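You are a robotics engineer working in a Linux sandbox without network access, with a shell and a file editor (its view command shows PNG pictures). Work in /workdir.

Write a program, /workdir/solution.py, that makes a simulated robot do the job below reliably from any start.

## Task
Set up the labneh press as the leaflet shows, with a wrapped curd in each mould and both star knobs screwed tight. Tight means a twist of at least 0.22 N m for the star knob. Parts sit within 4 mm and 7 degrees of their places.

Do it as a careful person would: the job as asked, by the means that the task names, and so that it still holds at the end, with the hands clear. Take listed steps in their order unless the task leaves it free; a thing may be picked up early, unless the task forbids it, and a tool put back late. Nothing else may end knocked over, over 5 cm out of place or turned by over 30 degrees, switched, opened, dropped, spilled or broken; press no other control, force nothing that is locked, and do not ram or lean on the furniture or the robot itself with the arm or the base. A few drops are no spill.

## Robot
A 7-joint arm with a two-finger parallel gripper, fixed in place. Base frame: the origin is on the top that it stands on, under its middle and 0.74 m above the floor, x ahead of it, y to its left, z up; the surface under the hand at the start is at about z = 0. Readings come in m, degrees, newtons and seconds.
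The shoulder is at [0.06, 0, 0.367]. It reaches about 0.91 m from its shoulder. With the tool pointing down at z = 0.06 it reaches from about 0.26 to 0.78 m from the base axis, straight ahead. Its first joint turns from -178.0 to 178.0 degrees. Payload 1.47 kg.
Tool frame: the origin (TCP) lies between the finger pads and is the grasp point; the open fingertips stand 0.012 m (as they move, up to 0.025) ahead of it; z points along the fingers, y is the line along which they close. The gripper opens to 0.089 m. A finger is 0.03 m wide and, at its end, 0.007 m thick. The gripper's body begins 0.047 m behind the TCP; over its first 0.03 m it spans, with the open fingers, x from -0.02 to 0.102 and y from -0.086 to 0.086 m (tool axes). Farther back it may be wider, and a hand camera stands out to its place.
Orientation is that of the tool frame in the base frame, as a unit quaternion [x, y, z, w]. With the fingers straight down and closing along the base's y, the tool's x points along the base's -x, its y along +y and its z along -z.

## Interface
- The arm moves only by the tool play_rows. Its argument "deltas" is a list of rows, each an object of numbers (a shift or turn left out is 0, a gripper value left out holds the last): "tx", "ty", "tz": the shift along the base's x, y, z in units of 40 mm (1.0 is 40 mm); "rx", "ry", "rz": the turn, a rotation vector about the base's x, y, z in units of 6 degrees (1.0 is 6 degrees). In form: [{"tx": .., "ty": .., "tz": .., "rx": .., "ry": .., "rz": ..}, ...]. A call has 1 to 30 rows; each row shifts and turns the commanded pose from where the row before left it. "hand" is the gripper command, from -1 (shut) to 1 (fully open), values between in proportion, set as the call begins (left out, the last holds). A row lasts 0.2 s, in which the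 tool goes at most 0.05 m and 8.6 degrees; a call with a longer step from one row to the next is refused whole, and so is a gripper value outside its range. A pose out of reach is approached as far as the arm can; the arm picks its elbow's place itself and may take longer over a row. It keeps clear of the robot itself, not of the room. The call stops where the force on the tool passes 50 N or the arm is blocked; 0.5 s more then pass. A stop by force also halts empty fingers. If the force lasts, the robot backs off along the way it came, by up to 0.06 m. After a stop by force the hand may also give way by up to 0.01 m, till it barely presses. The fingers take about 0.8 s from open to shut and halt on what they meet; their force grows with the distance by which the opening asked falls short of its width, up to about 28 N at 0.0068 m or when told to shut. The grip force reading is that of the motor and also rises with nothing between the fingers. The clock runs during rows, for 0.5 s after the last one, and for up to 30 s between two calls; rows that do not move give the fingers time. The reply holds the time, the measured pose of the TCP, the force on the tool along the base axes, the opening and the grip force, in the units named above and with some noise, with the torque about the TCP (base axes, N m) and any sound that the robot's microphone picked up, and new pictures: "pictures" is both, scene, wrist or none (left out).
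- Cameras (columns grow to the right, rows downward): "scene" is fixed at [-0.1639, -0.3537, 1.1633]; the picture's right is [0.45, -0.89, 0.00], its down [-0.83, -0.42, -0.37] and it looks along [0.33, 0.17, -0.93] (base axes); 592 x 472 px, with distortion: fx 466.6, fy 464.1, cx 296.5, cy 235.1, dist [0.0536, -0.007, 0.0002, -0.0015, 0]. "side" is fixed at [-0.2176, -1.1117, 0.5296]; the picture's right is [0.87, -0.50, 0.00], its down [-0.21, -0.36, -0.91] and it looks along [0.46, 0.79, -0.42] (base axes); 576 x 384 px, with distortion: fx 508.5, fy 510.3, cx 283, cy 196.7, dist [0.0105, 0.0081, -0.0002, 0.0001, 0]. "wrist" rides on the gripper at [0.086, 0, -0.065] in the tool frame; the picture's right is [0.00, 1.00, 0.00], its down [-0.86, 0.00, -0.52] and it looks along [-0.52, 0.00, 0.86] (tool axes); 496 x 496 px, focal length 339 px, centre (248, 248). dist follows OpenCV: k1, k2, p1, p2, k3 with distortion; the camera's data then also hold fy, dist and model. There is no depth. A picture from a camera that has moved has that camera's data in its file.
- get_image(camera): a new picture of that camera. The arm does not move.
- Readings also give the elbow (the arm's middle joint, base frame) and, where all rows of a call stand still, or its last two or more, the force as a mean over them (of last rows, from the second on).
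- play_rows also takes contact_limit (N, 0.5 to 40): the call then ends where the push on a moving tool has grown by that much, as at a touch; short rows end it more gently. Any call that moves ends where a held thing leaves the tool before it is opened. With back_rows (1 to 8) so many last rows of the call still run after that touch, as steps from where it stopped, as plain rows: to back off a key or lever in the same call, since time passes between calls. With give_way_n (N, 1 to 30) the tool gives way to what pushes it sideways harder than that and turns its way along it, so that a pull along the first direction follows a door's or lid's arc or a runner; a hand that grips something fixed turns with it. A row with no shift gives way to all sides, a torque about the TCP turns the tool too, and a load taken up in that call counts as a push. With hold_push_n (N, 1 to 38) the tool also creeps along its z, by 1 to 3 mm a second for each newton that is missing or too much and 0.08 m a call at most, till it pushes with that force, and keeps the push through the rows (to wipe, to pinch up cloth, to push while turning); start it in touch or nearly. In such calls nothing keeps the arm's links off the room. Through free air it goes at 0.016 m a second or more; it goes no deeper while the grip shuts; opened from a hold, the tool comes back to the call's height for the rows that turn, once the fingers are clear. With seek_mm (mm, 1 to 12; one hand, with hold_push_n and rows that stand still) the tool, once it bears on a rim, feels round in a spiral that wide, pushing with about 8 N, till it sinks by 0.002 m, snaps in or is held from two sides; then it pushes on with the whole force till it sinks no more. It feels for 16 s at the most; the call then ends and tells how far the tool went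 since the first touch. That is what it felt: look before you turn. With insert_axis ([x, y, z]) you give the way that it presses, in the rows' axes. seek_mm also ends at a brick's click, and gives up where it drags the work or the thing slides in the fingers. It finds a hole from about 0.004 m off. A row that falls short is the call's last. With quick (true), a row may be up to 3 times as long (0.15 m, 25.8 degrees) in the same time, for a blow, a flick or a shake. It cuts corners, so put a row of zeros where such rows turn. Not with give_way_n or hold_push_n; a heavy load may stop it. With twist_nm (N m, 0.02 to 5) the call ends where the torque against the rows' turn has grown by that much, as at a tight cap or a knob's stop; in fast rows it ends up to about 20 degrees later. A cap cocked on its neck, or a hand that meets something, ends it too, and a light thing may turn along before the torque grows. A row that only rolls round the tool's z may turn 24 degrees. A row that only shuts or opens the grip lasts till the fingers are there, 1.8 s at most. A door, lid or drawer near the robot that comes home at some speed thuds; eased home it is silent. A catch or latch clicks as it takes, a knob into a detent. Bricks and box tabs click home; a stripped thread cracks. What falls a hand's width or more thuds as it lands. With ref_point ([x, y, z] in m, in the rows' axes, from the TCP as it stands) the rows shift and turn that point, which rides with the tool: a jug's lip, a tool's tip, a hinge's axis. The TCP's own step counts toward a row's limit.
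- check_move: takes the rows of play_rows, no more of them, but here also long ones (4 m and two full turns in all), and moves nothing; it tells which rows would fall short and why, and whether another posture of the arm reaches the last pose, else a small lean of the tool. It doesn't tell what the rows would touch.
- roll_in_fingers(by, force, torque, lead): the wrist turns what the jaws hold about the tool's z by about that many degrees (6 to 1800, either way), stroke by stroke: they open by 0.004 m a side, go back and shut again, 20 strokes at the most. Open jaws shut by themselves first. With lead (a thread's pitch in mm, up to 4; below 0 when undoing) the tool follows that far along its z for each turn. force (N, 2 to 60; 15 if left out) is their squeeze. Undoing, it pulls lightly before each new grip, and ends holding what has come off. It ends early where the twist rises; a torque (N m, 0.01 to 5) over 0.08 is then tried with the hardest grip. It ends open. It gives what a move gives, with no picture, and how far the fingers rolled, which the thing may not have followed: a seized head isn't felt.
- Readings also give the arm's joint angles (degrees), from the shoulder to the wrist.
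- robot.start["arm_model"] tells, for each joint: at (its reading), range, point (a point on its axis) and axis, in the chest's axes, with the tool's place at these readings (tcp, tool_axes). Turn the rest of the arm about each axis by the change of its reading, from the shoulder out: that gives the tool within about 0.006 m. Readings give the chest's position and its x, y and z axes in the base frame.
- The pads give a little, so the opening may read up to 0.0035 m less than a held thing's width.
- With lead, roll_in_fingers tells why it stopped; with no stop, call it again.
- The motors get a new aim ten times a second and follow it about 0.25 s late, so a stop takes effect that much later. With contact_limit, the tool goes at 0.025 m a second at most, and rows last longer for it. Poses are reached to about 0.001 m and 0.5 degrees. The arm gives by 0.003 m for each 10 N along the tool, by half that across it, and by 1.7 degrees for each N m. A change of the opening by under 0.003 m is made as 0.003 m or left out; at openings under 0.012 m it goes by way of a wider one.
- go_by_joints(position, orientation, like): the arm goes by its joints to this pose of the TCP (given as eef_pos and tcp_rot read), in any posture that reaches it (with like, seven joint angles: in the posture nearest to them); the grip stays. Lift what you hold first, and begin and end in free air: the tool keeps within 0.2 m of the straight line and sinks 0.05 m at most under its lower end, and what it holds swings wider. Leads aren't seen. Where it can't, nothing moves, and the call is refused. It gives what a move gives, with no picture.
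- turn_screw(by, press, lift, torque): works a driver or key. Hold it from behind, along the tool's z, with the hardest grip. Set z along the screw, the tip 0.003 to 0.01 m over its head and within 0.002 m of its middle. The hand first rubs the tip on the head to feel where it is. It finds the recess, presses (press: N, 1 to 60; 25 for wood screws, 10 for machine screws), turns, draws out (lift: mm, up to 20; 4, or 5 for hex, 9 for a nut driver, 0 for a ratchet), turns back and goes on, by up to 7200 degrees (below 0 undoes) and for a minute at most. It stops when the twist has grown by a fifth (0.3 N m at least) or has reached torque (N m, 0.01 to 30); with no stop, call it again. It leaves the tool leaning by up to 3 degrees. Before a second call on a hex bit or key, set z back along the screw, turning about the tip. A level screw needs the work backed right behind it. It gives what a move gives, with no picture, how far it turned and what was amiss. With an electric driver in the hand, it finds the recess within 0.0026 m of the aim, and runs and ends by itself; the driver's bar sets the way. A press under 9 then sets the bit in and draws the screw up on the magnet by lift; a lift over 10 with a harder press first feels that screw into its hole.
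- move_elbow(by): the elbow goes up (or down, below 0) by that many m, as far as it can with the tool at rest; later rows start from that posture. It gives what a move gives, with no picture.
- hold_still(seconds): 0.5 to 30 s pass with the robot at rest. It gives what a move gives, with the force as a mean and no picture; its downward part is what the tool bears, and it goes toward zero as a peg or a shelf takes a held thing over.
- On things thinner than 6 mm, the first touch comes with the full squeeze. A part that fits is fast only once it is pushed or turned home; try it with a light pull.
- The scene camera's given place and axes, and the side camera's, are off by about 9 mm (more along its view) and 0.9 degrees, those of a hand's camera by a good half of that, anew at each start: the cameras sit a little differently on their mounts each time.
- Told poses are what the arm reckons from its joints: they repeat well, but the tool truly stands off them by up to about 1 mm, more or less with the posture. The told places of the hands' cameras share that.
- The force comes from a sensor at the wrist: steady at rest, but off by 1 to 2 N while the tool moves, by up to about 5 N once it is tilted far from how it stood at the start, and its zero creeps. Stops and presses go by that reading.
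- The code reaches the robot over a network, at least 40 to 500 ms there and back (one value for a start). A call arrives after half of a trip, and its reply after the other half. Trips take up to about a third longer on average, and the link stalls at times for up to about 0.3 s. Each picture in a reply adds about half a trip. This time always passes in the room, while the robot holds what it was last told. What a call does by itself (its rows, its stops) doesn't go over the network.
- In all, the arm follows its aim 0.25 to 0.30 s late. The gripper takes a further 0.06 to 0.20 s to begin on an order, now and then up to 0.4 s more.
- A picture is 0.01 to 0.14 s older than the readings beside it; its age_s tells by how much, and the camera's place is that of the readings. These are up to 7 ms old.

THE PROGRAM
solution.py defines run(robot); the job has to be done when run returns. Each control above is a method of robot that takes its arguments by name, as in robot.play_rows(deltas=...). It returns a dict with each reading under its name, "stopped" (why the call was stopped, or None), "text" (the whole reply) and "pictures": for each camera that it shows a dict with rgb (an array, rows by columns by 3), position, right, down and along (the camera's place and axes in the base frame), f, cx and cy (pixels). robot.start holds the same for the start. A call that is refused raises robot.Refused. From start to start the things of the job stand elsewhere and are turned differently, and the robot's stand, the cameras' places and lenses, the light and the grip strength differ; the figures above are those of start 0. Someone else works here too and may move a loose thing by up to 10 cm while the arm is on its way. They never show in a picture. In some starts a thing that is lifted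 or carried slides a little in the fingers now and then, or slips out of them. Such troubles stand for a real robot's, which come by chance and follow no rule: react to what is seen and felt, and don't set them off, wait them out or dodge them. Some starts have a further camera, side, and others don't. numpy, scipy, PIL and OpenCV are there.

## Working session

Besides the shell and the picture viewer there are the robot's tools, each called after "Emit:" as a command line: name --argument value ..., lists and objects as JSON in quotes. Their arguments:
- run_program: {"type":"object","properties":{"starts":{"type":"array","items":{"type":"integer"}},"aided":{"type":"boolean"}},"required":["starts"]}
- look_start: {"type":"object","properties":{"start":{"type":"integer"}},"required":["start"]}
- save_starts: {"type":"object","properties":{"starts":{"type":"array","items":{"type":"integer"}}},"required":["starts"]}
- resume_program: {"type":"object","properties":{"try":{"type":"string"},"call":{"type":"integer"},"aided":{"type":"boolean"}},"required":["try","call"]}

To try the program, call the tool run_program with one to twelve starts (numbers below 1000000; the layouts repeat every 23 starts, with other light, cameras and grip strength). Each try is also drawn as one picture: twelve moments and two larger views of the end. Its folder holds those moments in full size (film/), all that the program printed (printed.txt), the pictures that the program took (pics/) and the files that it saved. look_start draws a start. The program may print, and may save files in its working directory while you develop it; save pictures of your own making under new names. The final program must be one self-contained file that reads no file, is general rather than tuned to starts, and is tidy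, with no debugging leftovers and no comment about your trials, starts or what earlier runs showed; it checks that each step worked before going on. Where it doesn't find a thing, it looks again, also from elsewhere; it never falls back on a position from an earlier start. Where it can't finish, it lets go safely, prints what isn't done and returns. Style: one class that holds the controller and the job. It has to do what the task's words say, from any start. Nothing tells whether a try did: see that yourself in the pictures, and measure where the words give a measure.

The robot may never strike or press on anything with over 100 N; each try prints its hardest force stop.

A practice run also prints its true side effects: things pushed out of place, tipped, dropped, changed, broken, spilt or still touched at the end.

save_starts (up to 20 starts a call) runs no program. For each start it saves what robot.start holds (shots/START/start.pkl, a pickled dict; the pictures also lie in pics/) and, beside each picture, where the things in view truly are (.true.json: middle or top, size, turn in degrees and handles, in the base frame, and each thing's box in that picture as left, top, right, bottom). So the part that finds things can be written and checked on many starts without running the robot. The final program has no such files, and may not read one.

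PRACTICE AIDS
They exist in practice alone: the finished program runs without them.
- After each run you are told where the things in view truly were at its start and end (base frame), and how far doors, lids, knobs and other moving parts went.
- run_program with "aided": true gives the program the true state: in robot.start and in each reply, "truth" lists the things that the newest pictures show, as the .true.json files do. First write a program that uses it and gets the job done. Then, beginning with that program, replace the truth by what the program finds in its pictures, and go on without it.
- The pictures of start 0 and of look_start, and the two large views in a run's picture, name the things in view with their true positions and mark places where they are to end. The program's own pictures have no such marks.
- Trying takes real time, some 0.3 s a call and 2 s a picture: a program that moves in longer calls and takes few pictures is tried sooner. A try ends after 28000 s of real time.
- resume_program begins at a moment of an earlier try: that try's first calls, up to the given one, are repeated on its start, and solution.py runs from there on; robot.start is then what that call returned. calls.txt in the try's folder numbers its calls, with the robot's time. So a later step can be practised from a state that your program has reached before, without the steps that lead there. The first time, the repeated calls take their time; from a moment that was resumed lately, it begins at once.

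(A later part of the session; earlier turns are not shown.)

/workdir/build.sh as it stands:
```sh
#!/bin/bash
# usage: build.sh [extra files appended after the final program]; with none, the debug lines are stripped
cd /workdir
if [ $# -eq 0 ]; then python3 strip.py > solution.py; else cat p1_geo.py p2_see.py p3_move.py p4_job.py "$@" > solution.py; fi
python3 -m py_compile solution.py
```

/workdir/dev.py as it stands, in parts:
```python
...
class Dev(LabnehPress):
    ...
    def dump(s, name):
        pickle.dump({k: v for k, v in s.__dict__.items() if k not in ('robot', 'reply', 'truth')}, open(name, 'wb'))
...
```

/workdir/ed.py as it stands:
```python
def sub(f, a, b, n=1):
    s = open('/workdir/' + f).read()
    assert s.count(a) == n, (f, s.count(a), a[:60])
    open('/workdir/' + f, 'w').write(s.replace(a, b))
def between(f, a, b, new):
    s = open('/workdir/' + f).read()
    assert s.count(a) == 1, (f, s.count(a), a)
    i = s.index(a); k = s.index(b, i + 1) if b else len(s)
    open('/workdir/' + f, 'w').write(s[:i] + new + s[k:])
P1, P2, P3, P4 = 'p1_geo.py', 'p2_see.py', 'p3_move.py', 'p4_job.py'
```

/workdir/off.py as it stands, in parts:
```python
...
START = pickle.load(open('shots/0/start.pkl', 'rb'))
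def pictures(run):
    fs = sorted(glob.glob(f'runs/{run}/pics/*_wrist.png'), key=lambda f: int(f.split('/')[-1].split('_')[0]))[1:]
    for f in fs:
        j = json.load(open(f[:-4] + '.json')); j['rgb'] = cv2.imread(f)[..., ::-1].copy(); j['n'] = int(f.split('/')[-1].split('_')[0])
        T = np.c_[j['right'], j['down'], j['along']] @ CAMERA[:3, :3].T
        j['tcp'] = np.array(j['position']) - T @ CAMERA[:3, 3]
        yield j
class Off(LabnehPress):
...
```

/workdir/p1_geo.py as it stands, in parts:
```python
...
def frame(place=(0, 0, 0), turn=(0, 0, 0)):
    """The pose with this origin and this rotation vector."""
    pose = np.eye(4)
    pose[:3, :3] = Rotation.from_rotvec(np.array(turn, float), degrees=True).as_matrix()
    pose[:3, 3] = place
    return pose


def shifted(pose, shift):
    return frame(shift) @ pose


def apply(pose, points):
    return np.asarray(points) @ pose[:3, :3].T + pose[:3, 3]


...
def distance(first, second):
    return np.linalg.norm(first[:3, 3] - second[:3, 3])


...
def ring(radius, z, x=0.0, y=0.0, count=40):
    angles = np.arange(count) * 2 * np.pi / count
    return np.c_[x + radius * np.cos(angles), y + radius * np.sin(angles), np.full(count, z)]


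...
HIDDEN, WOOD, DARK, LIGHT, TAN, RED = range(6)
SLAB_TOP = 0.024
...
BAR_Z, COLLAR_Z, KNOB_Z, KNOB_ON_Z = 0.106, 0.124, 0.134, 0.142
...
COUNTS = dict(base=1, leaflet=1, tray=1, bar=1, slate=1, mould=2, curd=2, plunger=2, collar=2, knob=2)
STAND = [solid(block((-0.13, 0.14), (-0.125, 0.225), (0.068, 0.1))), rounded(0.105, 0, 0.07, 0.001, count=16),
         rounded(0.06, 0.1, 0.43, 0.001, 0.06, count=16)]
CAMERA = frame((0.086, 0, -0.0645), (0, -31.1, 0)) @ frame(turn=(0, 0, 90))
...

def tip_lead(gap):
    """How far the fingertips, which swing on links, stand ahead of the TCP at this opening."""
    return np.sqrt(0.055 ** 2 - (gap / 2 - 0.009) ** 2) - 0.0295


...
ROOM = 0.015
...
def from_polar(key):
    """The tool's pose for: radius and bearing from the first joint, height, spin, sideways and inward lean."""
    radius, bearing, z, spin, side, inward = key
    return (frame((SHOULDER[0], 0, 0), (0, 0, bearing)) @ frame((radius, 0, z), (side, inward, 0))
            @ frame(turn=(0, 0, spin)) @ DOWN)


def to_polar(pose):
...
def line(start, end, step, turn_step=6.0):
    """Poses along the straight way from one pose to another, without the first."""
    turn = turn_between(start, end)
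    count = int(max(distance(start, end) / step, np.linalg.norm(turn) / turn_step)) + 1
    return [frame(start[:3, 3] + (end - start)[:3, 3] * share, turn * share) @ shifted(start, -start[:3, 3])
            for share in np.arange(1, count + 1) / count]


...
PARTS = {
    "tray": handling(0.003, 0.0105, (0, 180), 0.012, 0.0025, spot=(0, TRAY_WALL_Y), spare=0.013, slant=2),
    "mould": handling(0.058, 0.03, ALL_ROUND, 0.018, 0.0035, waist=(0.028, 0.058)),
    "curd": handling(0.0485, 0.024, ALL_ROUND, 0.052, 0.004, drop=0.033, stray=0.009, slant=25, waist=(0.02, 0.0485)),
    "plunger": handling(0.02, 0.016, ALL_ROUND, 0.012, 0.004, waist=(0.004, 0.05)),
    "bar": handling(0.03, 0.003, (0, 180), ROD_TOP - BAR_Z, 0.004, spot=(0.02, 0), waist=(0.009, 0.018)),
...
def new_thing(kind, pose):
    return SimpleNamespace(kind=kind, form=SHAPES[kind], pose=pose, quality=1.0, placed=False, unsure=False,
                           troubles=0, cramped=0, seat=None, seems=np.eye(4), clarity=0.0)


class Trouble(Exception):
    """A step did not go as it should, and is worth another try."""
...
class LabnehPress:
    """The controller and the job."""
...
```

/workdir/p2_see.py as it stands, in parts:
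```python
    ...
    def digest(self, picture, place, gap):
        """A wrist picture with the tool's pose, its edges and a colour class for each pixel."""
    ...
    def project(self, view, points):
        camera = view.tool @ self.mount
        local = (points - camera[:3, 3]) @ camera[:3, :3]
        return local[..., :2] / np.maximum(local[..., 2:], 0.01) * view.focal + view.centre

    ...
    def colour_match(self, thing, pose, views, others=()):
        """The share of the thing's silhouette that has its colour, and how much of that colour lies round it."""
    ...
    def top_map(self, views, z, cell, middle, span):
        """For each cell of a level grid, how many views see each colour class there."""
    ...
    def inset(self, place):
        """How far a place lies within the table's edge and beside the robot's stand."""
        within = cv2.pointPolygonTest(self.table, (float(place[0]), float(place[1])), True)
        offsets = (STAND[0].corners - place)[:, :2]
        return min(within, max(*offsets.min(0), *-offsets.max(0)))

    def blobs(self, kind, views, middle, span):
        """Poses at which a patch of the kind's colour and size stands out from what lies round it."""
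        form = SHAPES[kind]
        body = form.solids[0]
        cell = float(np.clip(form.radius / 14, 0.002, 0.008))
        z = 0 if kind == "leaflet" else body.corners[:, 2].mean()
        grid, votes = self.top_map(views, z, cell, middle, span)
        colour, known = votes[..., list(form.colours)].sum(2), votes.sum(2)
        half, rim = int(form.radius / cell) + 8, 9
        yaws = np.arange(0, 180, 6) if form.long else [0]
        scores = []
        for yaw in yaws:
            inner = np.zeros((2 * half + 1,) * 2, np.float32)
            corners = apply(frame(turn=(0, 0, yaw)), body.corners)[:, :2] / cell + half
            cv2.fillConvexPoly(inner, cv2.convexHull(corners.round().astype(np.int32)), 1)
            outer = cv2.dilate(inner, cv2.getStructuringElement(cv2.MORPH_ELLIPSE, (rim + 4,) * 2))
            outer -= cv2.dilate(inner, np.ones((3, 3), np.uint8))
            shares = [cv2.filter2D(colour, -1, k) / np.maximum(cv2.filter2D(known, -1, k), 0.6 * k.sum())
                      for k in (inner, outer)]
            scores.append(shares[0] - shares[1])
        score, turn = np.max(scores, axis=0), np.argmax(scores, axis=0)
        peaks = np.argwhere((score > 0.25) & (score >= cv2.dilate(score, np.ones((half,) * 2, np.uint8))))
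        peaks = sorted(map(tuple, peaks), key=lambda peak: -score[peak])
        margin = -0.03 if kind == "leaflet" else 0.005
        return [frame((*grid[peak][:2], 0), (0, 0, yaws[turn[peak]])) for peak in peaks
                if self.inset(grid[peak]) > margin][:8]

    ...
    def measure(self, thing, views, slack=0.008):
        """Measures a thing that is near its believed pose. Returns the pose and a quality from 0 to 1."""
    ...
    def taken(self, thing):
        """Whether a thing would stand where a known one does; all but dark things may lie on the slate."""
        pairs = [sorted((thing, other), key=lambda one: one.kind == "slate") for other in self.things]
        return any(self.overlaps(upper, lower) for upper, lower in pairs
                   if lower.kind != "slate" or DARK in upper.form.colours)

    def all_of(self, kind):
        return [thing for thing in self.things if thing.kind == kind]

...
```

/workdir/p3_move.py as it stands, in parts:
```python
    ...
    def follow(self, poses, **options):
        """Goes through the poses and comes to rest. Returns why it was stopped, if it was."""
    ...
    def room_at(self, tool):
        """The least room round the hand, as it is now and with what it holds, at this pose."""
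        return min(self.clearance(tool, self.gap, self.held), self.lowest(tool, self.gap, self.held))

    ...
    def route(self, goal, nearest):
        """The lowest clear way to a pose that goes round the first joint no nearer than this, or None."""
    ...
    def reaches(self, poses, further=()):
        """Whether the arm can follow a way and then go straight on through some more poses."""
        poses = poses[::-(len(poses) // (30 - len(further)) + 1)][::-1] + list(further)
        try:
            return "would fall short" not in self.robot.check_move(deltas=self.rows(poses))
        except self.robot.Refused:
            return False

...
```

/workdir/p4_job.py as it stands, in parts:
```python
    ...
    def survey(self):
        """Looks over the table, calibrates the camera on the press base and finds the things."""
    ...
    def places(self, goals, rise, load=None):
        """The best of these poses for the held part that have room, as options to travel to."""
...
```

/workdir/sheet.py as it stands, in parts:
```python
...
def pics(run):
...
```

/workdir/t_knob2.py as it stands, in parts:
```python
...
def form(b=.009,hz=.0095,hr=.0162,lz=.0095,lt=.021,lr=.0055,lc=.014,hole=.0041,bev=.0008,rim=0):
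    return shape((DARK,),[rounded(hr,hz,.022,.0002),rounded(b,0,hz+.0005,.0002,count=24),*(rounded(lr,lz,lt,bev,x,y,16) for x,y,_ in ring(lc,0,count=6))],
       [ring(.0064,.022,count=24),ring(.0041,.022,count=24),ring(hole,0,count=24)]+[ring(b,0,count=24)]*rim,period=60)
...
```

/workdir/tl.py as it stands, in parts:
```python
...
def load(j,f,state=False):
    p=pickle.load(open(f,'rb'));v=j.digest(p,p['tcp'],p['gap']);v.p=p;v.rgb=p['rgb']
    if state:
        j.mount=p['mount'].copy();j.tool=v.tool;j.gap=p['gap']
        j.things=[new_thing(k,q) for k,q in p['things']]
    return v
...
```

```bash
cd /workdir && cat > o2.py <<'EOF'
from off import *
PAL=np.array([[0,0,0],[40,70,120],[90,90,90],[230,230,230],[0,200,255],[0,0,255]],np.uint8)
rows=[]
for run,xy in (('037_start205',None),('038_start212',(0.179,0.055))):
    j=Off(run); j.survey()
    if xy is None:
        k=[i for i,p in enumerate(j.pics) if p['n']==266][0]; xy=j.pics[k]['tcp'][:2]+[0.012,0]
    print(run,xy, 'wood', j.usual_wood)
    pickle.dump({k:v for k,v in j.__dict__.items() if k not in('robot',)},open(f'/tmp/{run}.pkl','wb'))
    bl=j.blobs('mould',j.views,(0.3,0),0.9)
    for b in bl:
        t=new_thing('mould',b); print(b[:2,3],'taken',j.taken(t),'q',round(j.measure(t,j.views)[1],2))
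    t=new_thing('mould',frame((*xy,0))); p,q=j.measure(t,j.views,0.016); print('direct',p[:3,3],q,'inset',j.inset(p[:3,3]), j.colour_match(t,p,j.views))
    a=[];b=[]
    for v in j.views:
        c=j.project(v,np.array([*p[:2,3],0.028]))
        if (c>20).all() and (c<476).all():
            cr=lambda im: cv2.resize(cv2.getRectSubPix(np.ascontiguousarray(im),(120,120),tuple(map(float,c))),(240,240),interpolation=cv2.INTER_NEAREST)
            a.append(cr(v.image.clip(0,255).astype(np.uint8)[...,::-1]));b.append(cr(PAL[v.aground]))
    grid,votes=j.top_map(j.views,0.028,0.002,p[:2,3],0.12)
    a.append(cv2.cvtColor(cv2.resize((votes[...,[DARK,LIGHT]].sum(2)*255).astype(np.uint8),(240,240)),cv2.COLOR_GRAY2BGR));b.append(cv2.cvtColor(cv2.resize((votes.sum(2)*255).astype(np.uint8),(240,240)),cv2.COLOR_GRAY2BGR))
    for r in (a,b): rows.append(np.hstack((r+[np.zeros((240,240,3),np.uint8)]*7)[:7]))
cv2.imwrite('/tmp/o2.png',np.vstack(rows))
EOF
python3 o2.py
```

```text
037_start205 [0.178 0.008] wood [0.23  0.19  4.474]
[ 0.231 -0.167] taken True q 0.17
[0.307 0.272] taken True q 0.89
[ 0.334 -0.734] taken True q 0.13
[-0.124  0.289] taken False q 0.05
[ 0.626 -0.053] taken True q 0.11
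[-0.101  0.231] taken False q 0.1
[-0.02  -0.291] taken True q 0.12
[-0.024 -0.374] taken True q 0.15
direct [0.167 0.008 0.   ] 0.7816112400170557 inset 0.026505394890312922 [0.929 0.039]
038_start212 (0.179, 0.055) wood [0.293 0.249 4.437]
[ 0.156 -0.618] taken True q 0.11
[ 0.423 -0.479] taken True q 0.22
[ 0.423 -0.477] taken True q 0.21
[ 0.425 -0.477] taken True q 0.21
[ 0.423 -0.475] taken True q 0.21
[ 0.425 -0.475] taken True q 0.21
[ 0.427 -0.475] taken True q 0.21
[0.179 0.343] taken True q 0.84
direct [0.18  0.056 0.   ] 0.7278689274322695 inset 0.04022552235234311 [0.891 0.018]
```

View /tmp/o2.png

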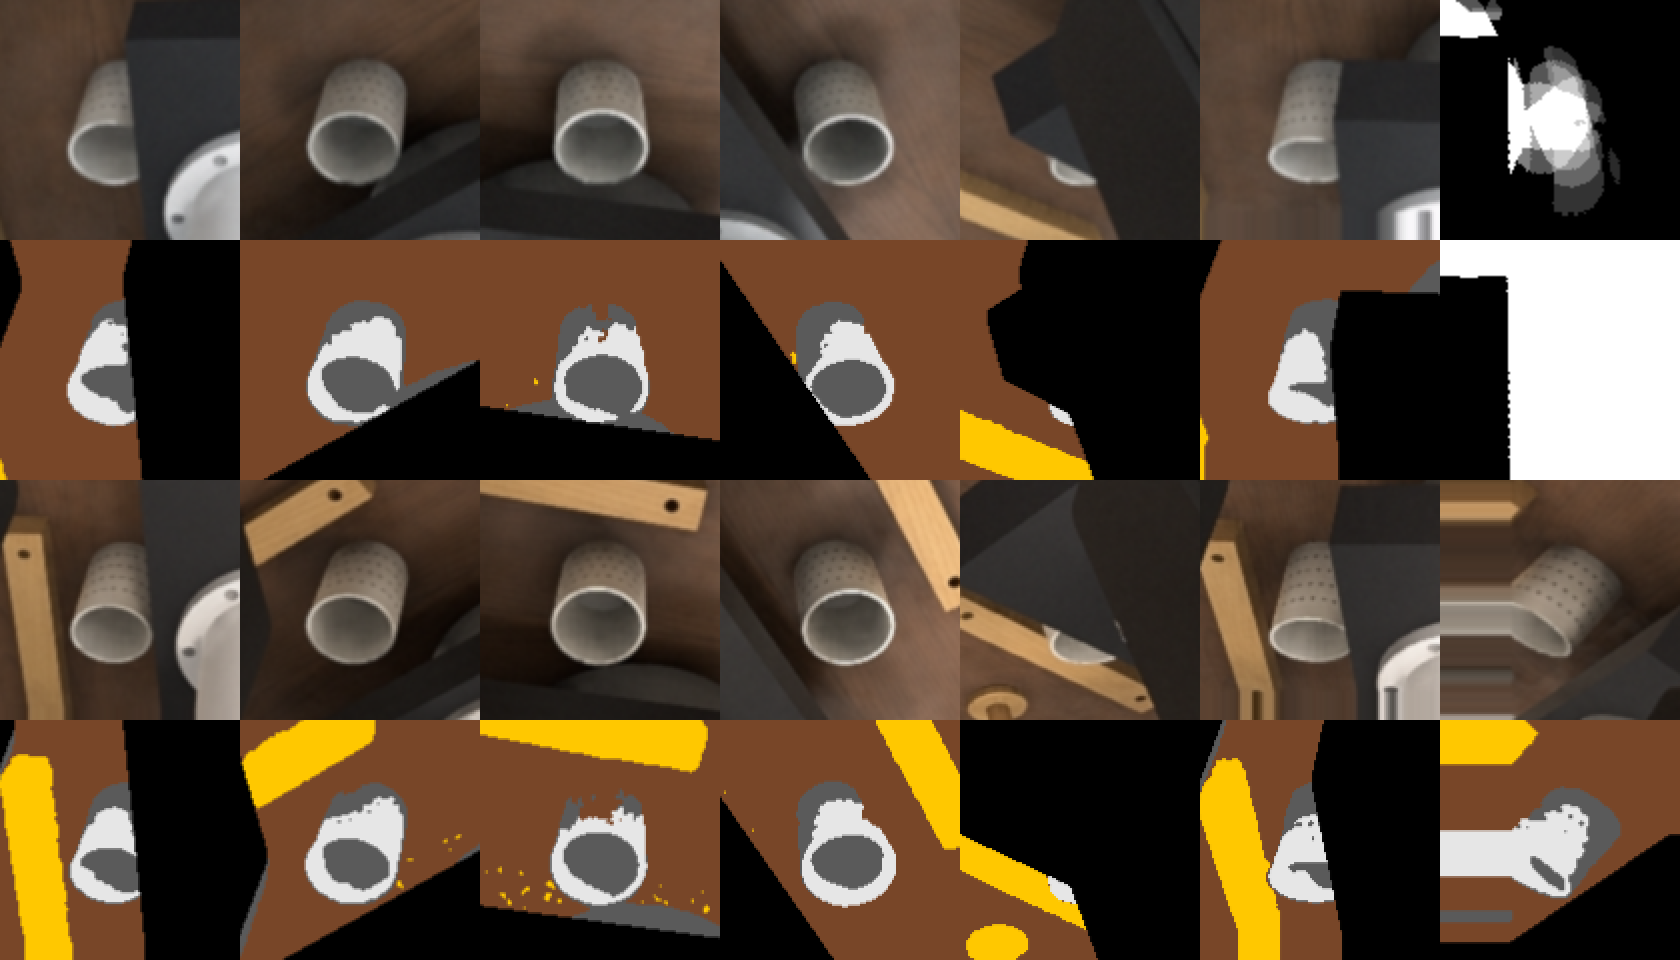

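```bash
cd /workdir; ls runs/038_start217/film; sed -n 315,362p runs/038_start217/calls.txt | tr '\n' ';'; cat > o3.py <<'EOF'
from off import *
P={p['n']:p for p in pictures('038_start217')}
ims=[]
for n in (352,357,371,388):
    p=P[n]; T=np.c_[p['right'],p['down'],p['along']]@CAMERA[:3,:3].T
    print(n,p['tcp'],'tool z',T[:,2],'tool x',T[:,0]); ims.append(cv2.resize(p['rgb'][...,::-1],(400,400)))
s=cv2.imread('runs/038_start217/pics/000_scene.png')
a=[cv2.resize(s,(800,638))]
for p in (P[n] for n in sorted(P)[7:9]): a.append(cv2.resize(p['rgb'][...,::-1],(400,400)))
low=np.zeros((638,1600,3),np.uint8); low[:,:800]=a[0]; low[:400,800:1200]=a[1]; low[:400,1200:]=a[2]
cv2.imwrite('/tmp/o3.png',np.vstack([np.hstack(ims),low]))
EOF
python3 o3.py
```

```text
00_0s.png
01_38s.png
02_110s.png
03_160s.png
04_261s.png
05_366s.png
06_561s.png
07_771s.png
08_957s.png
09_1139s.png
10_1403s.png
11_1578s.png
315 620.4 s check_move;316 625.0 s play_rows;317 625.8 s play_rows;318 627.5 s play_rows;319 629.5 s play_rows;320 630.3 s play_rows;321 635.7 s check_move;322 641.0 s play_rows;323 642.4 s play_rows;324 643.8 s play_rows;325 645.8 s play_rows;326 647.0 s play_rows;327 647.2 s check_move;328 649.4 s play_rows;329 651.0 s go_by_joints;330 652.4 s go_by_joints;331 653.4 s play_rows;332 653.5 s check_move;333 655.7 s play_rows;334 656.5 s play_rows;335 656.8 s check_move;336 661.1 s play_rows;337 661.9 s play_rows;338 662.4 s check_move;339 667.8 s play_rows;340 668.6 s play_rows;341 669.1 s check_move;342 673.4 s play_rows;343 674.2 s play_rows;344 674.5 s check_move;345 678.7 s play_rows;346 679.5 s play_rows;347 680.0 s check_move;348 685.3 s play_rows;349 686.1 s play_rows;350 691.8 s check_move;351 694.4 s play_rows;352 696.0 s play_rows;353 696.8 s play_rows;354 698.4 s play_rows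;355 702.0 s play_rows;356 703.2 s play_rows;357 704.0 s play_rows;358 707.3 s play_rows;359 708.1 s play_rows;360 713.0 s check_move;361 716.6 s play_rows;362 720.6 s play_rows;352 [0.208 0.226 0.087] tool z [-0.004 -0.004 -1.   ] tool x [ 0.999  0.051 -0.004]
357 [0.209 0.226 0.028] tool z [ 0.001 -0.001 -1.   ] tool x [0.999 0.047 0.001]
371 [ 0.096 -0.23   0.194] tool z [ 0.006  0.006 -1.   ] tool x [-0.972 -0.235 -0.007]
388 [ 0.373 -0.019  0.267] tool z [ 0.502 -0.028 -0.865] tool x [ 0.864 -0.042  0.502]
```

View /tmp/o3.png

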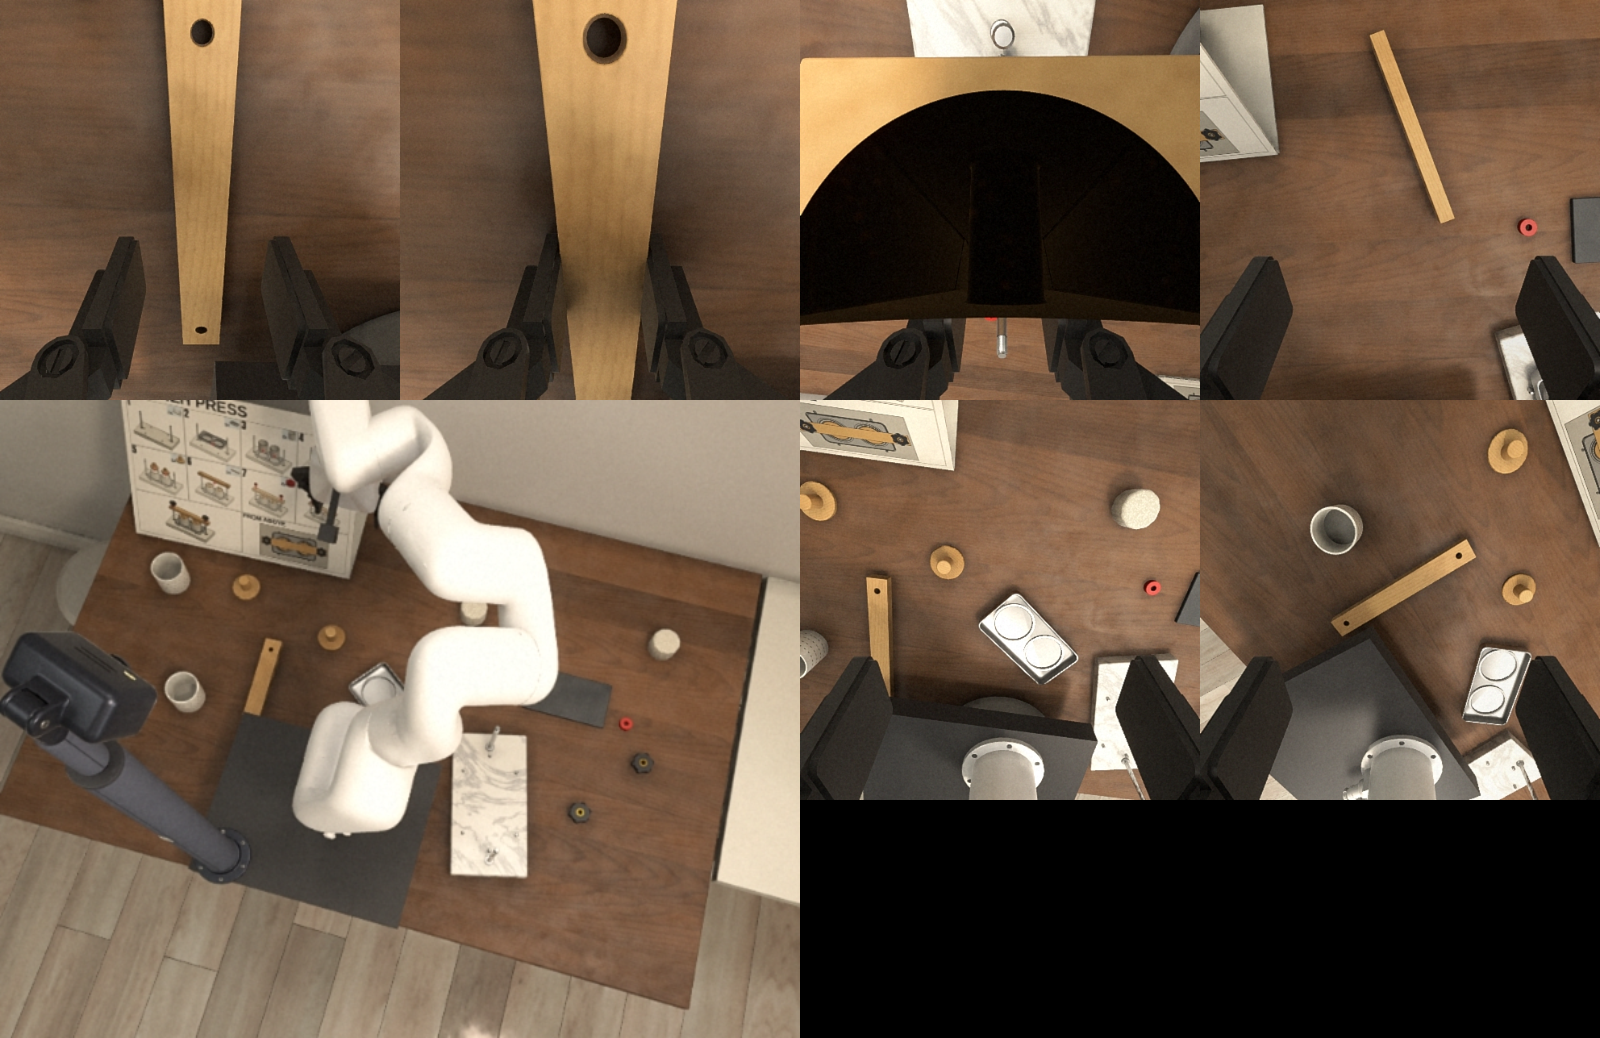

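```bash
cd /workdir && mkdir -p old/parts1 && cp p1_geo.py p2_see.py p3_move.py p4_job.py old/parts1/ && cat > o4.py <<'EOF'
from off import *
def case(run, kind, n):
    j=Off(run); j.survey()
    p={p['n']:p for p in j.pics}[n]; v=j.digest(p,p['tcp'],0.03); t=j.all_of(kind)[0]
    if kind=='bar': j.things=[x for x in j.things if x.kind not in ('tray','mould','curd','plunger')]
    t.in_hand=np.linalg.inv(v.tool)@t.pose; j.held=t; j.gap=PARTS[kind].width
    j.tool=shifted(v.tool,-0.045*v.tool[:3,2]); j.joints=np.array([0,0,0,0,0,60,-to_polar(j.tool)[3]])
    print(run,kind,t.pose[:3,3],'room going up',[round(j.room_at(shifted(j.tool,(0,0,z))),3) for z in np.arange(0,0.09,0.01)])
    goals=[j.base.pose@frame((0,0,BAR_Z if kind=='bar' else SLAB_TOP),(0,0,y)) for y in (0,180)]
    for o in j.places(goals,PARTS[kind].rise): print('  route',[bool(j.route(o.pose,r)) for r in (.24,.33)])
    k=to_polar(j.tool); print('  gate',[bool(j.route(from_polar((0.27,k[1],0.27,0,0,0)),r)) for r in (.24,.33)])
    pickle.dump({k:v for k,v in j.__dict__.items() if k not in('robot','pics','views','close')},open(f'/tmp/{run}_held.pkl','wb'))
from multiprocessing import Pool
with Pool(3) as p: p.starmap(case,[('038_start217','bar',357),('038_start227','tray',85),('037_start208','tray',129)])
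EOF
python3 o4.py; grep -n "def blobs" -A28 p2_see.py | tail -8; grep -n "def detect(" -A16 p2_see.py; grep -n "def inset" -A6 p2_see.py; grep -n "def pick" -A36 p4_job.py | tail -12
```

```text
262-        peaks = np.argwhere((score > 0.25) & (score >= cv2.dilate(score, np.ones((half,) * 2, np.uint8))))
263-        peaks = sorted(map(tuple, peaks), key=lambda peak: -score[peak])
264-        margin = -0.03 if kind == "leaflet" else 0.005
265-        return [frame((*grid[peak][:2], 0), (0, 0, yaws[turn[peak]])) for peak in peaks
266-                if self.inset(grid[peak]) > margin][:8]
267-
268-    def neighbours(self, thing, pose):
269-        """The things that may hide part of this one at this pose."""
365:    def detect(self, kinds, views, middle=(0.3, 0), span=0.9, slack=0.008):
366-        """Things of these kinds that the views show standing on the table, the surest first."""
367-        found = []
368-        for kind in kinds:
369-            for pose in self.blobs(kind, views, middle, span):
370-                if kind == "leaflet" and pose[:2, 1] @ pose[:2, 3] < 0:
371-                    pose = pose @ frame(turn=(0, 0, 180))
372-                thing = new_thing(kind, pose)
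373-                if not self.taken(thing):
374-                    thing.pose, thing.quality = self.measure(thing, views, 0.024 if kind == "leaflet" else slack)
375-                    found.append(thing)
376-        return sorted(found, key=lambda thing: -thing.quality)
377-
378-    def unexplained(self, view, colours):
379-        """The view with only those edges that border on these colours and belong to no known thing."""
380-        keep = cv2.dilate(np.isin(view.aloft, colours).astype(np.uint8), np.ones((5, 5), np.uint8))
381-        for thing in self.things:
235:    def inset(self, place):
236-        """How far a place lies within the table's edge and beside the robot's stand."""
237-        within = cv2.pointPolygonTest(self.table, (float(place[0]), float(place[1])), True)
238-        offsets = (STAND[0].corners - place)[:, :2]
239-        return min(within, max(*offsets.min(0), *-offsets.max(0)))
240-
241-    def blobs(self, kind, views, middle, span):
256-            raise Trouble(f"the {thing.kind} is not in the fingers")
257-        gripped, way = self.tool, -self.tool[:3, 2] if thing.pose[2, 3] < 0.02 else np.eye(3)[2]
258-        if self.move(shifted(gripped, 0.045 * way), 0.005, contact_limit=min(8 + abs(self.reply["force"][2]), 30)):
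259-            self.move(gripped, 0.005, contact_limit=12)
260-            self.let_go()
261-            raise Trouble(f"the {thing.kind} does not come up freely")
262-        return straight
263-
264-    def grip(self, thing):
265-        """Shuts the fingers on a part; on a curd in small steps, and only just enough to hold it."""
266-        if thing.kind == "curd":
267-            corners, across = thing.form.corners, thing.in_hand[1, :3]
```

```bash
cd /workdir && python3 -u o4.py
```

```text
038_start217 bar [ 0.188  0.225 -0.   ] room going up [np.float64(0.005), np.float64(-0.005), np.float64(-0.015), np.float64(-0.016), np.float64(-0.015), np.float64(-0.005), np.float64(0.005), np.float64(0.015), np.float64(0.025)]
  route [False, False]
  route [False, False]
  gate [False, False]
038_start227 tray [ 0.185 -0.073 -0.   ] room going up [np.float64(0.003), np.float64(-0.006), np.float64(-0.006), np.float64(-0.006), np.float64(-0.005), np.float64(-0.004), np.float64(0.005), np.float64(0.015), np.float64(0.025)]
  route [False, True]
037_start208 tray [ 0.212  0.089 -0.   ] room going up [np.float64(0.024), np.float64(0.024), np.float64(0.024), np.float64(0.024), np.float64(0.024), np.float64(0.024), np.float64(0.024), np.float64(0.025), np.float64(0.026)]
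  gate [True, True]
  route [True, True]
  route [True, True]
  gate [True, True]
```

```bash
cd /workdir && cat > e4.py <<'EOF'
from ed import *
sub(P1, '''def tip_lead(gap):''', '''def beside_stand(points):
    """How far points lie beside the plate of the robot's stand; below 0 they lie under it."""
    corners = STAND[0].corners
    return np.maximum(corners.min(0) - points, points - corners.max(0))[..., :2].max(-1)


def tip_lead(gap):''')
sub(P2, '''        within = cv2.pointPolygonTest(self.table, (float(place[0]), float(place[1])), True)
        offsets = (STAND[0].corners - place)[:, :2]
        return min(within, max(*offsets.min(0), *-offsets.max(0)))
''', '''        return min(cv2.pointPolygonTest(self.table, (float(place[0]), float(place[1])), True), beside_stand(place))
''')
sub(P2, '''        score, turn = np.max(scores, axis=0), np.argmax(scores, axis=0)
''', '''        score, turn = np.max(scores, axis=0), np.argmax(scores, axis=0)
        score = score + np.linspace(0, 1e-6, score.size).reshape(score.shape)  # a flat top is to give one peak
''')
sub(P2, '''                if self.inset(grid[peak]) > margin][:8]''', '''                if self.inset(grid[peak]) > margin]''')
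sub(P2, '''            for pose in self.blobs(kind, views, middle, span):
                if kind == "leaflet" and pose[:2, 1] @ pose[:2, 3] < 0:
                    pose = pose @ frame(turn=(0, 0, 180))
                thing = new_thing(kind, pose)
                if not self.taken(thing):
                    thing.pose, thing.quality = self.measure(thing, views, 0.024 if kind == "leaflet" else slack)
                    found.append(thing)
''', '''            things = (new_thing(kind, pose) for pose in self.blobs(kind, views, middle, span))
            for thing in islice((thing for thing in things if not self.taken(thing)), 16):
                if kind == "leaflet" and thing.pose[:2, 1] @ thing.pose[:2, 3] < 0:
                    thing.pose = thing.pose @ frame(turn=(0, 0, 180))
                thing.pose, thing.quality = self.measure(thing, views, 0.024 if kind == "leaflet" else slack)
                found.append(thing)
''')
sub(P4, '''            raise Trouble(f"the {thing.kind} does not come up freely")
        return straight
''', '''            raise Trouble(f"the {thing.kind} does not come up freely")
        self.slide_out()
        return straight

    def slide_out(self):
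        """Takes a held part that reaches under the stand's plate aside, till there is room to raise it."""
        points = apply(self.tool @ self.held.in_hand, self.held.form.skin)
        if points[:, 2].min() > STAND[0].corners[:, 2].max() or beside_stand(points).min() > ROOM / 2:
            return
        for shift in np.concatenate([ring(far, 0, count=12) for far in np.arange(0.02, 0.13, 0.02)]):
            if beside_stand(points + shift).min() > ROOM:
                way = line(self.tool, shifted(self.tool, shift), 0.005)
                if min(map(self.room_at, way)) > 0 and self.reaches(way):
                    self.follow(way, contact_limit=12)
                    return
''')
EOF
PYTHONPATH=.:$PYTHONPATH python3 e4.py && cat > o5.py <<'EOF'
from off import *
import time
from multiprocessing import Pool
def one(run):
    j = Off(run); t0=time.process_time(); cands={}
    det=j.detect
    def spy(kinds, views, **k):
        out=[]
        for kind in kinds:
            bl=[p for p in j.blobs(kind, views, (0.3,0), 0.9) if not j.taken(new_thing(kind,p))]; cands[kind]=bl
        f=det(kinds, views, **k); j.all=f; return f
    j.detect=spy; j.survey()
    miss = [k for k in COUNTS if len(j.all_of(k)) < COUNTS[k]]
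    ranks={k:(max([int(np.argmin([distance(p,t.pose) for p in cands[k]])) for t in j.all_of(k)] or [-1]),len(cands[k])) for k in cands}
    false=sorted(((round(float(t.quality),2),t.kind) for t in j.all if not any(t is x for x in j.things) and not j.taken(t)),reverse=True)[:2]
    pickle.dump([(t.kind,t.pose,t.quality) for t in j.things],open(f'/tmp/{run}_things.pkl','wb'))
    return run[4:], miss, ' '.join(f'{k[:3]}{a}/{b}' for k,(a,b) in ranks.items()), 'best false', false, round(time.process_time()-t0)
if __name__ == '__main__':
    with Pool(4) as p:
        for r in p.imap(one, [r.split('/')[1] for r in sorted(glob.glob('runs/03[78]_*'))]): print(*r, flush=True)
EOF
nproc; time python3 o5.py
```

```text
2
start200 [] lea0/1 bas0/2 tra0/3 bar0/1 sla0/2 mou3/11 cur1/7 plu1/5 col1/2 kno1/14 best false [(0.12, 'knob')] 33
start201 [] lea1/2 bas0/1 tra1/2 bar0/1 sla0/2 mou3/12 cur1/6 plu1/5 col1/2 kno1/12 best false [(0.13, 'knob'), (0.1, 'curd')] 31
start202 [] lea0/2 bas0/2 tra0/4 bar0/2 sla0/1 mou3/10 cur1/8 plu1/6 col1/2 kno1/12 best false [] 32
start203 [] lea3/5 bas0/1 tra0/4 bar0/1 sla0/2 mou3/14 cur1/7 plu1/5 col1/2 kno2/17 best false [(0.17, 'knob'), (0.08, 'slate')] 35
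start204 [] lea0/2 bas0/1 tra0/4 bar0/2 sla0/2 mou3/12 cur1/5 plu1/7 col1/2 kno1/13 best false [(0.05, 'knob'), (0.02, 'mould')] 33
start205 [] lea0/4 bas0/2 tra0/4 bar0/1 sla0/1 mou8/13 cur1/9 plu1/6 col1/2 kno2/13 best false [(0.19, 'curd'), (0.18, 'knob')] 30
start206 [] lea0/2 bas0/2 tra0/5 bar0/2 sla0/2 mou3/11 cur1/7 plu1/6 col1/2 kno1/14 best false [(0.06, 'knob')] 34
start207 [] lea1/3 bas0/2 tra0/5 bar0/1 sla0/1 mou3/12 cur1/6 plu1/5 col1/2 kno1/10 best false [(0.0, 'mould')] 32
start208 [] lea2/3 bas0/2 tra0/4 bar0/1 sla0/2 mou3/12 cur1/7 plu1/6 col1/2 kno1/15 best false [] 37
start209 [] lea1/3 bas0/2 tra0/4 bar0/2 sla0/2 mou3/13 cur1/8 plu1/7 col1/2 kno1/8 best false [(0.09, 'curd'), (0.06, 'curd')] 32
start210 [] lea0/1 bas0/2 tra0/5 bar0/2 sla0/1 mou2/12 cur2/8 plu1/7 col1/2 kno2/7 best false [] 32
start211 [] lea1/2 bas0/2 tra0/4 bar0/2 sla0/2 mou2/11 cur1/7 plu1/6 col1/2 kno1/14 best false [(0.14, 'knob'), (0.12, 'knob')] 34
Still running in the background as job /tmp/bash_jobs.1000/a8ce71021904 (pid 14735).
```

```bash
tail -n +13 /tmp/bash_jobs.1000/a8ce71021904/stdout; cat /tmp/bash_jobs.1000/a8ce71021904/stderr; ps aux --sort=-%cpu | head -8; free -m
```

```text
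start211 [] lea1/2 bas0/2 tra0/4 bar0/2 sla0/2 mou2/11 cur1/7 plu1/6 col1/2 kno1/14 best false [(0.14, 'knob'), (0.12, 'knob')] 34
USER       PID %CPU %MEM    VSZ   RSS TTY      STAT START   TIME COMMAND
root        51  0.7  0.0      0     0 ?        S    Dec27   8:58 [kswapd0]
root     14854  0.5  0.0      0     0 ?        I    13:35   0:00 [kdamond.0]
               total        used        free      shared  buff/cache   available
Mem:            3984        3389         443          13         413         595
Swap:              0           0           0
```

```bash
cd /workdir && kill -- -$(cat /tmp/bash_jobs.1000/a8ce71021904/pid); sleep 1; sed -i "s/Pool(4)/Pool(2, maxtasksperchild=1)/; s/03\[78\]_/038_/" o5.py && time OMP_NUM_THREADS=1 OPENBLAS_NUM_THREADS=1 timeout 500 python3 o5.py; cat > o6.py <<'EOF'
from off import *
for run in ('038_start217','038_start227','037_start208'):
    j=LabnehPress(SimpleNamespace(start=START)); j.__dict__.update(pickle.load(open(f'/tmp/{run}_held.pkl','rb')))
    t0=j.tool.copy(); j.reaches=lambda *a: True
    def follow(way,**k): j.tool=way[-1]
    j.follow=follow; j.slide_out(); kind=j.held.kind
    print(run,'slid',(j.tool-t0)[:3,3],'room up',min(j.room_at(shifted(j.tool,(0,0,z))) for z in np.arange(0,0.09,0.01)))
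    goals=[j.base.pose@frame((0,0,BAR_Z if kind=='bar' else SLAB_TOP),(0,0,y)) for y in (0,180)]
    for o in j.places(goals,PARTS[kind].rise): print('  route',[bool(j.route(o.pose,r)) for r in (.24,.33)])
EOF
python3 o6.py
```

```text
start212 [] lea0/2 bas0/2 tra0/4 bar0/1 sla0/1 mou4/13 cur1/6 plu1/6 col1/2 kno1/11 best false [(0.05, 'mould')] 29
start213 [] lea0/2 bas0/2 tra0/6 bar0/1 sla0/1 mou3/15 cur1/10 plu1/6 col1/2 kno1/17 best false [(0.11, 'knob'), (0.07, 'mould')] 33
start214 [] lea0/2 bas0/2 tra1/6 bar0/2 sla0/1 mou3/16 cur1/11 plu1/5 col1/2 kno1/10 best false [(0.15, 'mould'), (0.09, 'mould')] 33
start215 [] lea0/2 bas0/2 tra0/3 bar0/1 sla0/3 mou4/15 cur1/8 plu1/7 col1/2 kno1/15 best false [(0.06, 'mould'), (0.03, 'knob')] 33
start216 [] lea0/4 bas0/2 tra0/4 bar0/1 sla0/1 mou2/10 cur1/13 plu1/5 col1/2 kno2/9 best false [(0.05, 'curd')] 29
start217 [] lea2/3 bas0/2 tra0/4 bar0/1 sla0/2 mou3/13 cur1/6 plu1/5 col1/2 kno1/11 best false [(0.1, 'curd'), (0.08, 'knob')] 29
start218 [] lea1/2 bas0/2 tra0/4 bar0/3 sla0/1 mou3/12 cur1/8 plu2/6 col1/2 kno2/13 best false [(0.01, 'mould')] 37
start219 [] lea1/2 bas0/2 tra0/4 bar0/2 sla0/2 mou2/12 cur1/10 plu1/6 col1/2 kno1/14 best false [(0.17, 'curd'), (0.15, 'curd')] 32
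start220 [] lea1/2 bas0/2 tra1/4 bar0/2 sla0/1 mou3/12 cur1/9 plu1/6 col1/2 kno1/8 best false [(0.08, 'curd'), (0.0, 'mould')] 26
start221 [] lea0/4 bas0/2 tra0/4 bar0/1 sla0/2 mou4/14 cur2/8 plu1/7 col1/2 kno4/13 best false [(0.27, 'knob'), (0.08, 'mould')] 28
start222 [] lea0/2 bas0/1 tra0/4 bar0/1 sla0/1 mou3/14 cur1/10 plu1/6 col1/2 kno1/15 best false [(0.08, 'knob'), (0.06, 'mould')] 31
start227 [] lea0/2 bas0/1 tra0/4 bar0/2 sla0/2 mou3/13 cur1/6 plu1/7 col1/2 kno1/14 best false [(0.08, 'knob'), (0.08, 'curd')] 29
038_start217 slid [0.   0.04 0.  ] room up 0.019151668531352556
  route [True, True]
  route [True, True]
038_start227 slid [0.04 0.   0.  ] room up 0.029472925304026315
  route [True, True]
037_start208 slid [0. 0. 0.] room up 0.02448424250014658
  route [True, True]
  route [True, True]
real	3m20.023s
user	6m13.867s
sys	0m16.778s
```

```bash
cd /workdir && ./build.sh && cp solution.py old/final2.py && diff old/final1.py solution.py; awk 'length>120' solution.py | wc -l; grep -n "log(\|note(" solution.py
```

```text
146a147,152
> def beside_stand(points):
>     """How far points lie beside the plate of the robot's stand; below 0 they lie under it."""
>     corners = STAND[0].corners
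>     return np.maximum(corners.min(0) - points, points - corners.max(0))[..., :2].max(-1)
> 
> 
515,517c521
<         within = cv2.pointPolygonTest(self.table, (float(place[0]), float(place[1])), True)
<         offsets = (STAND[0].corners - place)[:, :2]
<         return min(within, max(*offsets.min(0), *-offsets.max(0)))
---
>         return min(cv2.pointPolygonTest(self.table, (float(place[0]), float(place[1])), True), beside_stand(place))
539a544
>         score = score + np.linspace(0, 1e-6, score.size).reshape(score.shape)  # a flat top is to give one peak
544c549
<                 if self.inset(grid[peak]) > margin][:8]
---
>                 if self.inset(grid[peak]) > margin]
647,653c652,657
<             for pose in self.blobs(kind, views, middle, span):
<                 if kind == "leaflet" and pose[:2, 1] @ pose[:2, 3] < 0:
<                     pose = pose @ frame(turn=(0, 0, 180))
<                 thing = new_thing(kind, pose)
<                 if not self.taken(thing):
<                     thing.pose, thing.quality = self.measure(thing, views, 0.024 if kind == "leaflet" else slack)
<                     found.append(thing)
---
>             things = (new_thing(kind, pose) for pose in self.blobs(kind, views, middle, span))
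>             for thing in islice((thing for thing in things if not self.taken(thing)), 16):
>                 if kind == "leaflet" and thing.pose[:2, 1] @ thing.pose[:2, 3] < 0:
>                     thing.pose = thing.pose @ frame(turn=(0, 0, 180))
>                 thing.pose, thing.quality = self.measure(thing, views, 0.024 if kind == "leaflet" else slack)
>                 found.append(thing)
1208a1213
>         self.slide_out()
1209a1215,1226
> 
>     def slide_out(self):
>         """Takes a held part that reaches under the stand's plate aside, till there is room to raise it."""
>         points = apply(self.tool @ self.held.in_hand, self.held.form.skin)
>         if points[:, 2].min() > STAND[0].corners[:, 2].max() or beside_stand(points).min() > ROOM / 2:
>             return
>         for shift in np.concatenate([ring(far, 0, count=12) for far in np.arange(0.02, 0.13, 0.02)]):
>             if beside_stand(points + shift).min() > ROOM:
>                 way = line(self.tool, shifted(self.tool, shift), 0.005)
>                 if min(map(self.room_at, way)) > 0 and self.reaches(way):
>                     self.follow(way, contact_limit=12)
>                     return
0
296:        logs = np.log(cv2.GaussianBlur(image, (0, 0), 0.7) + 4)
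```

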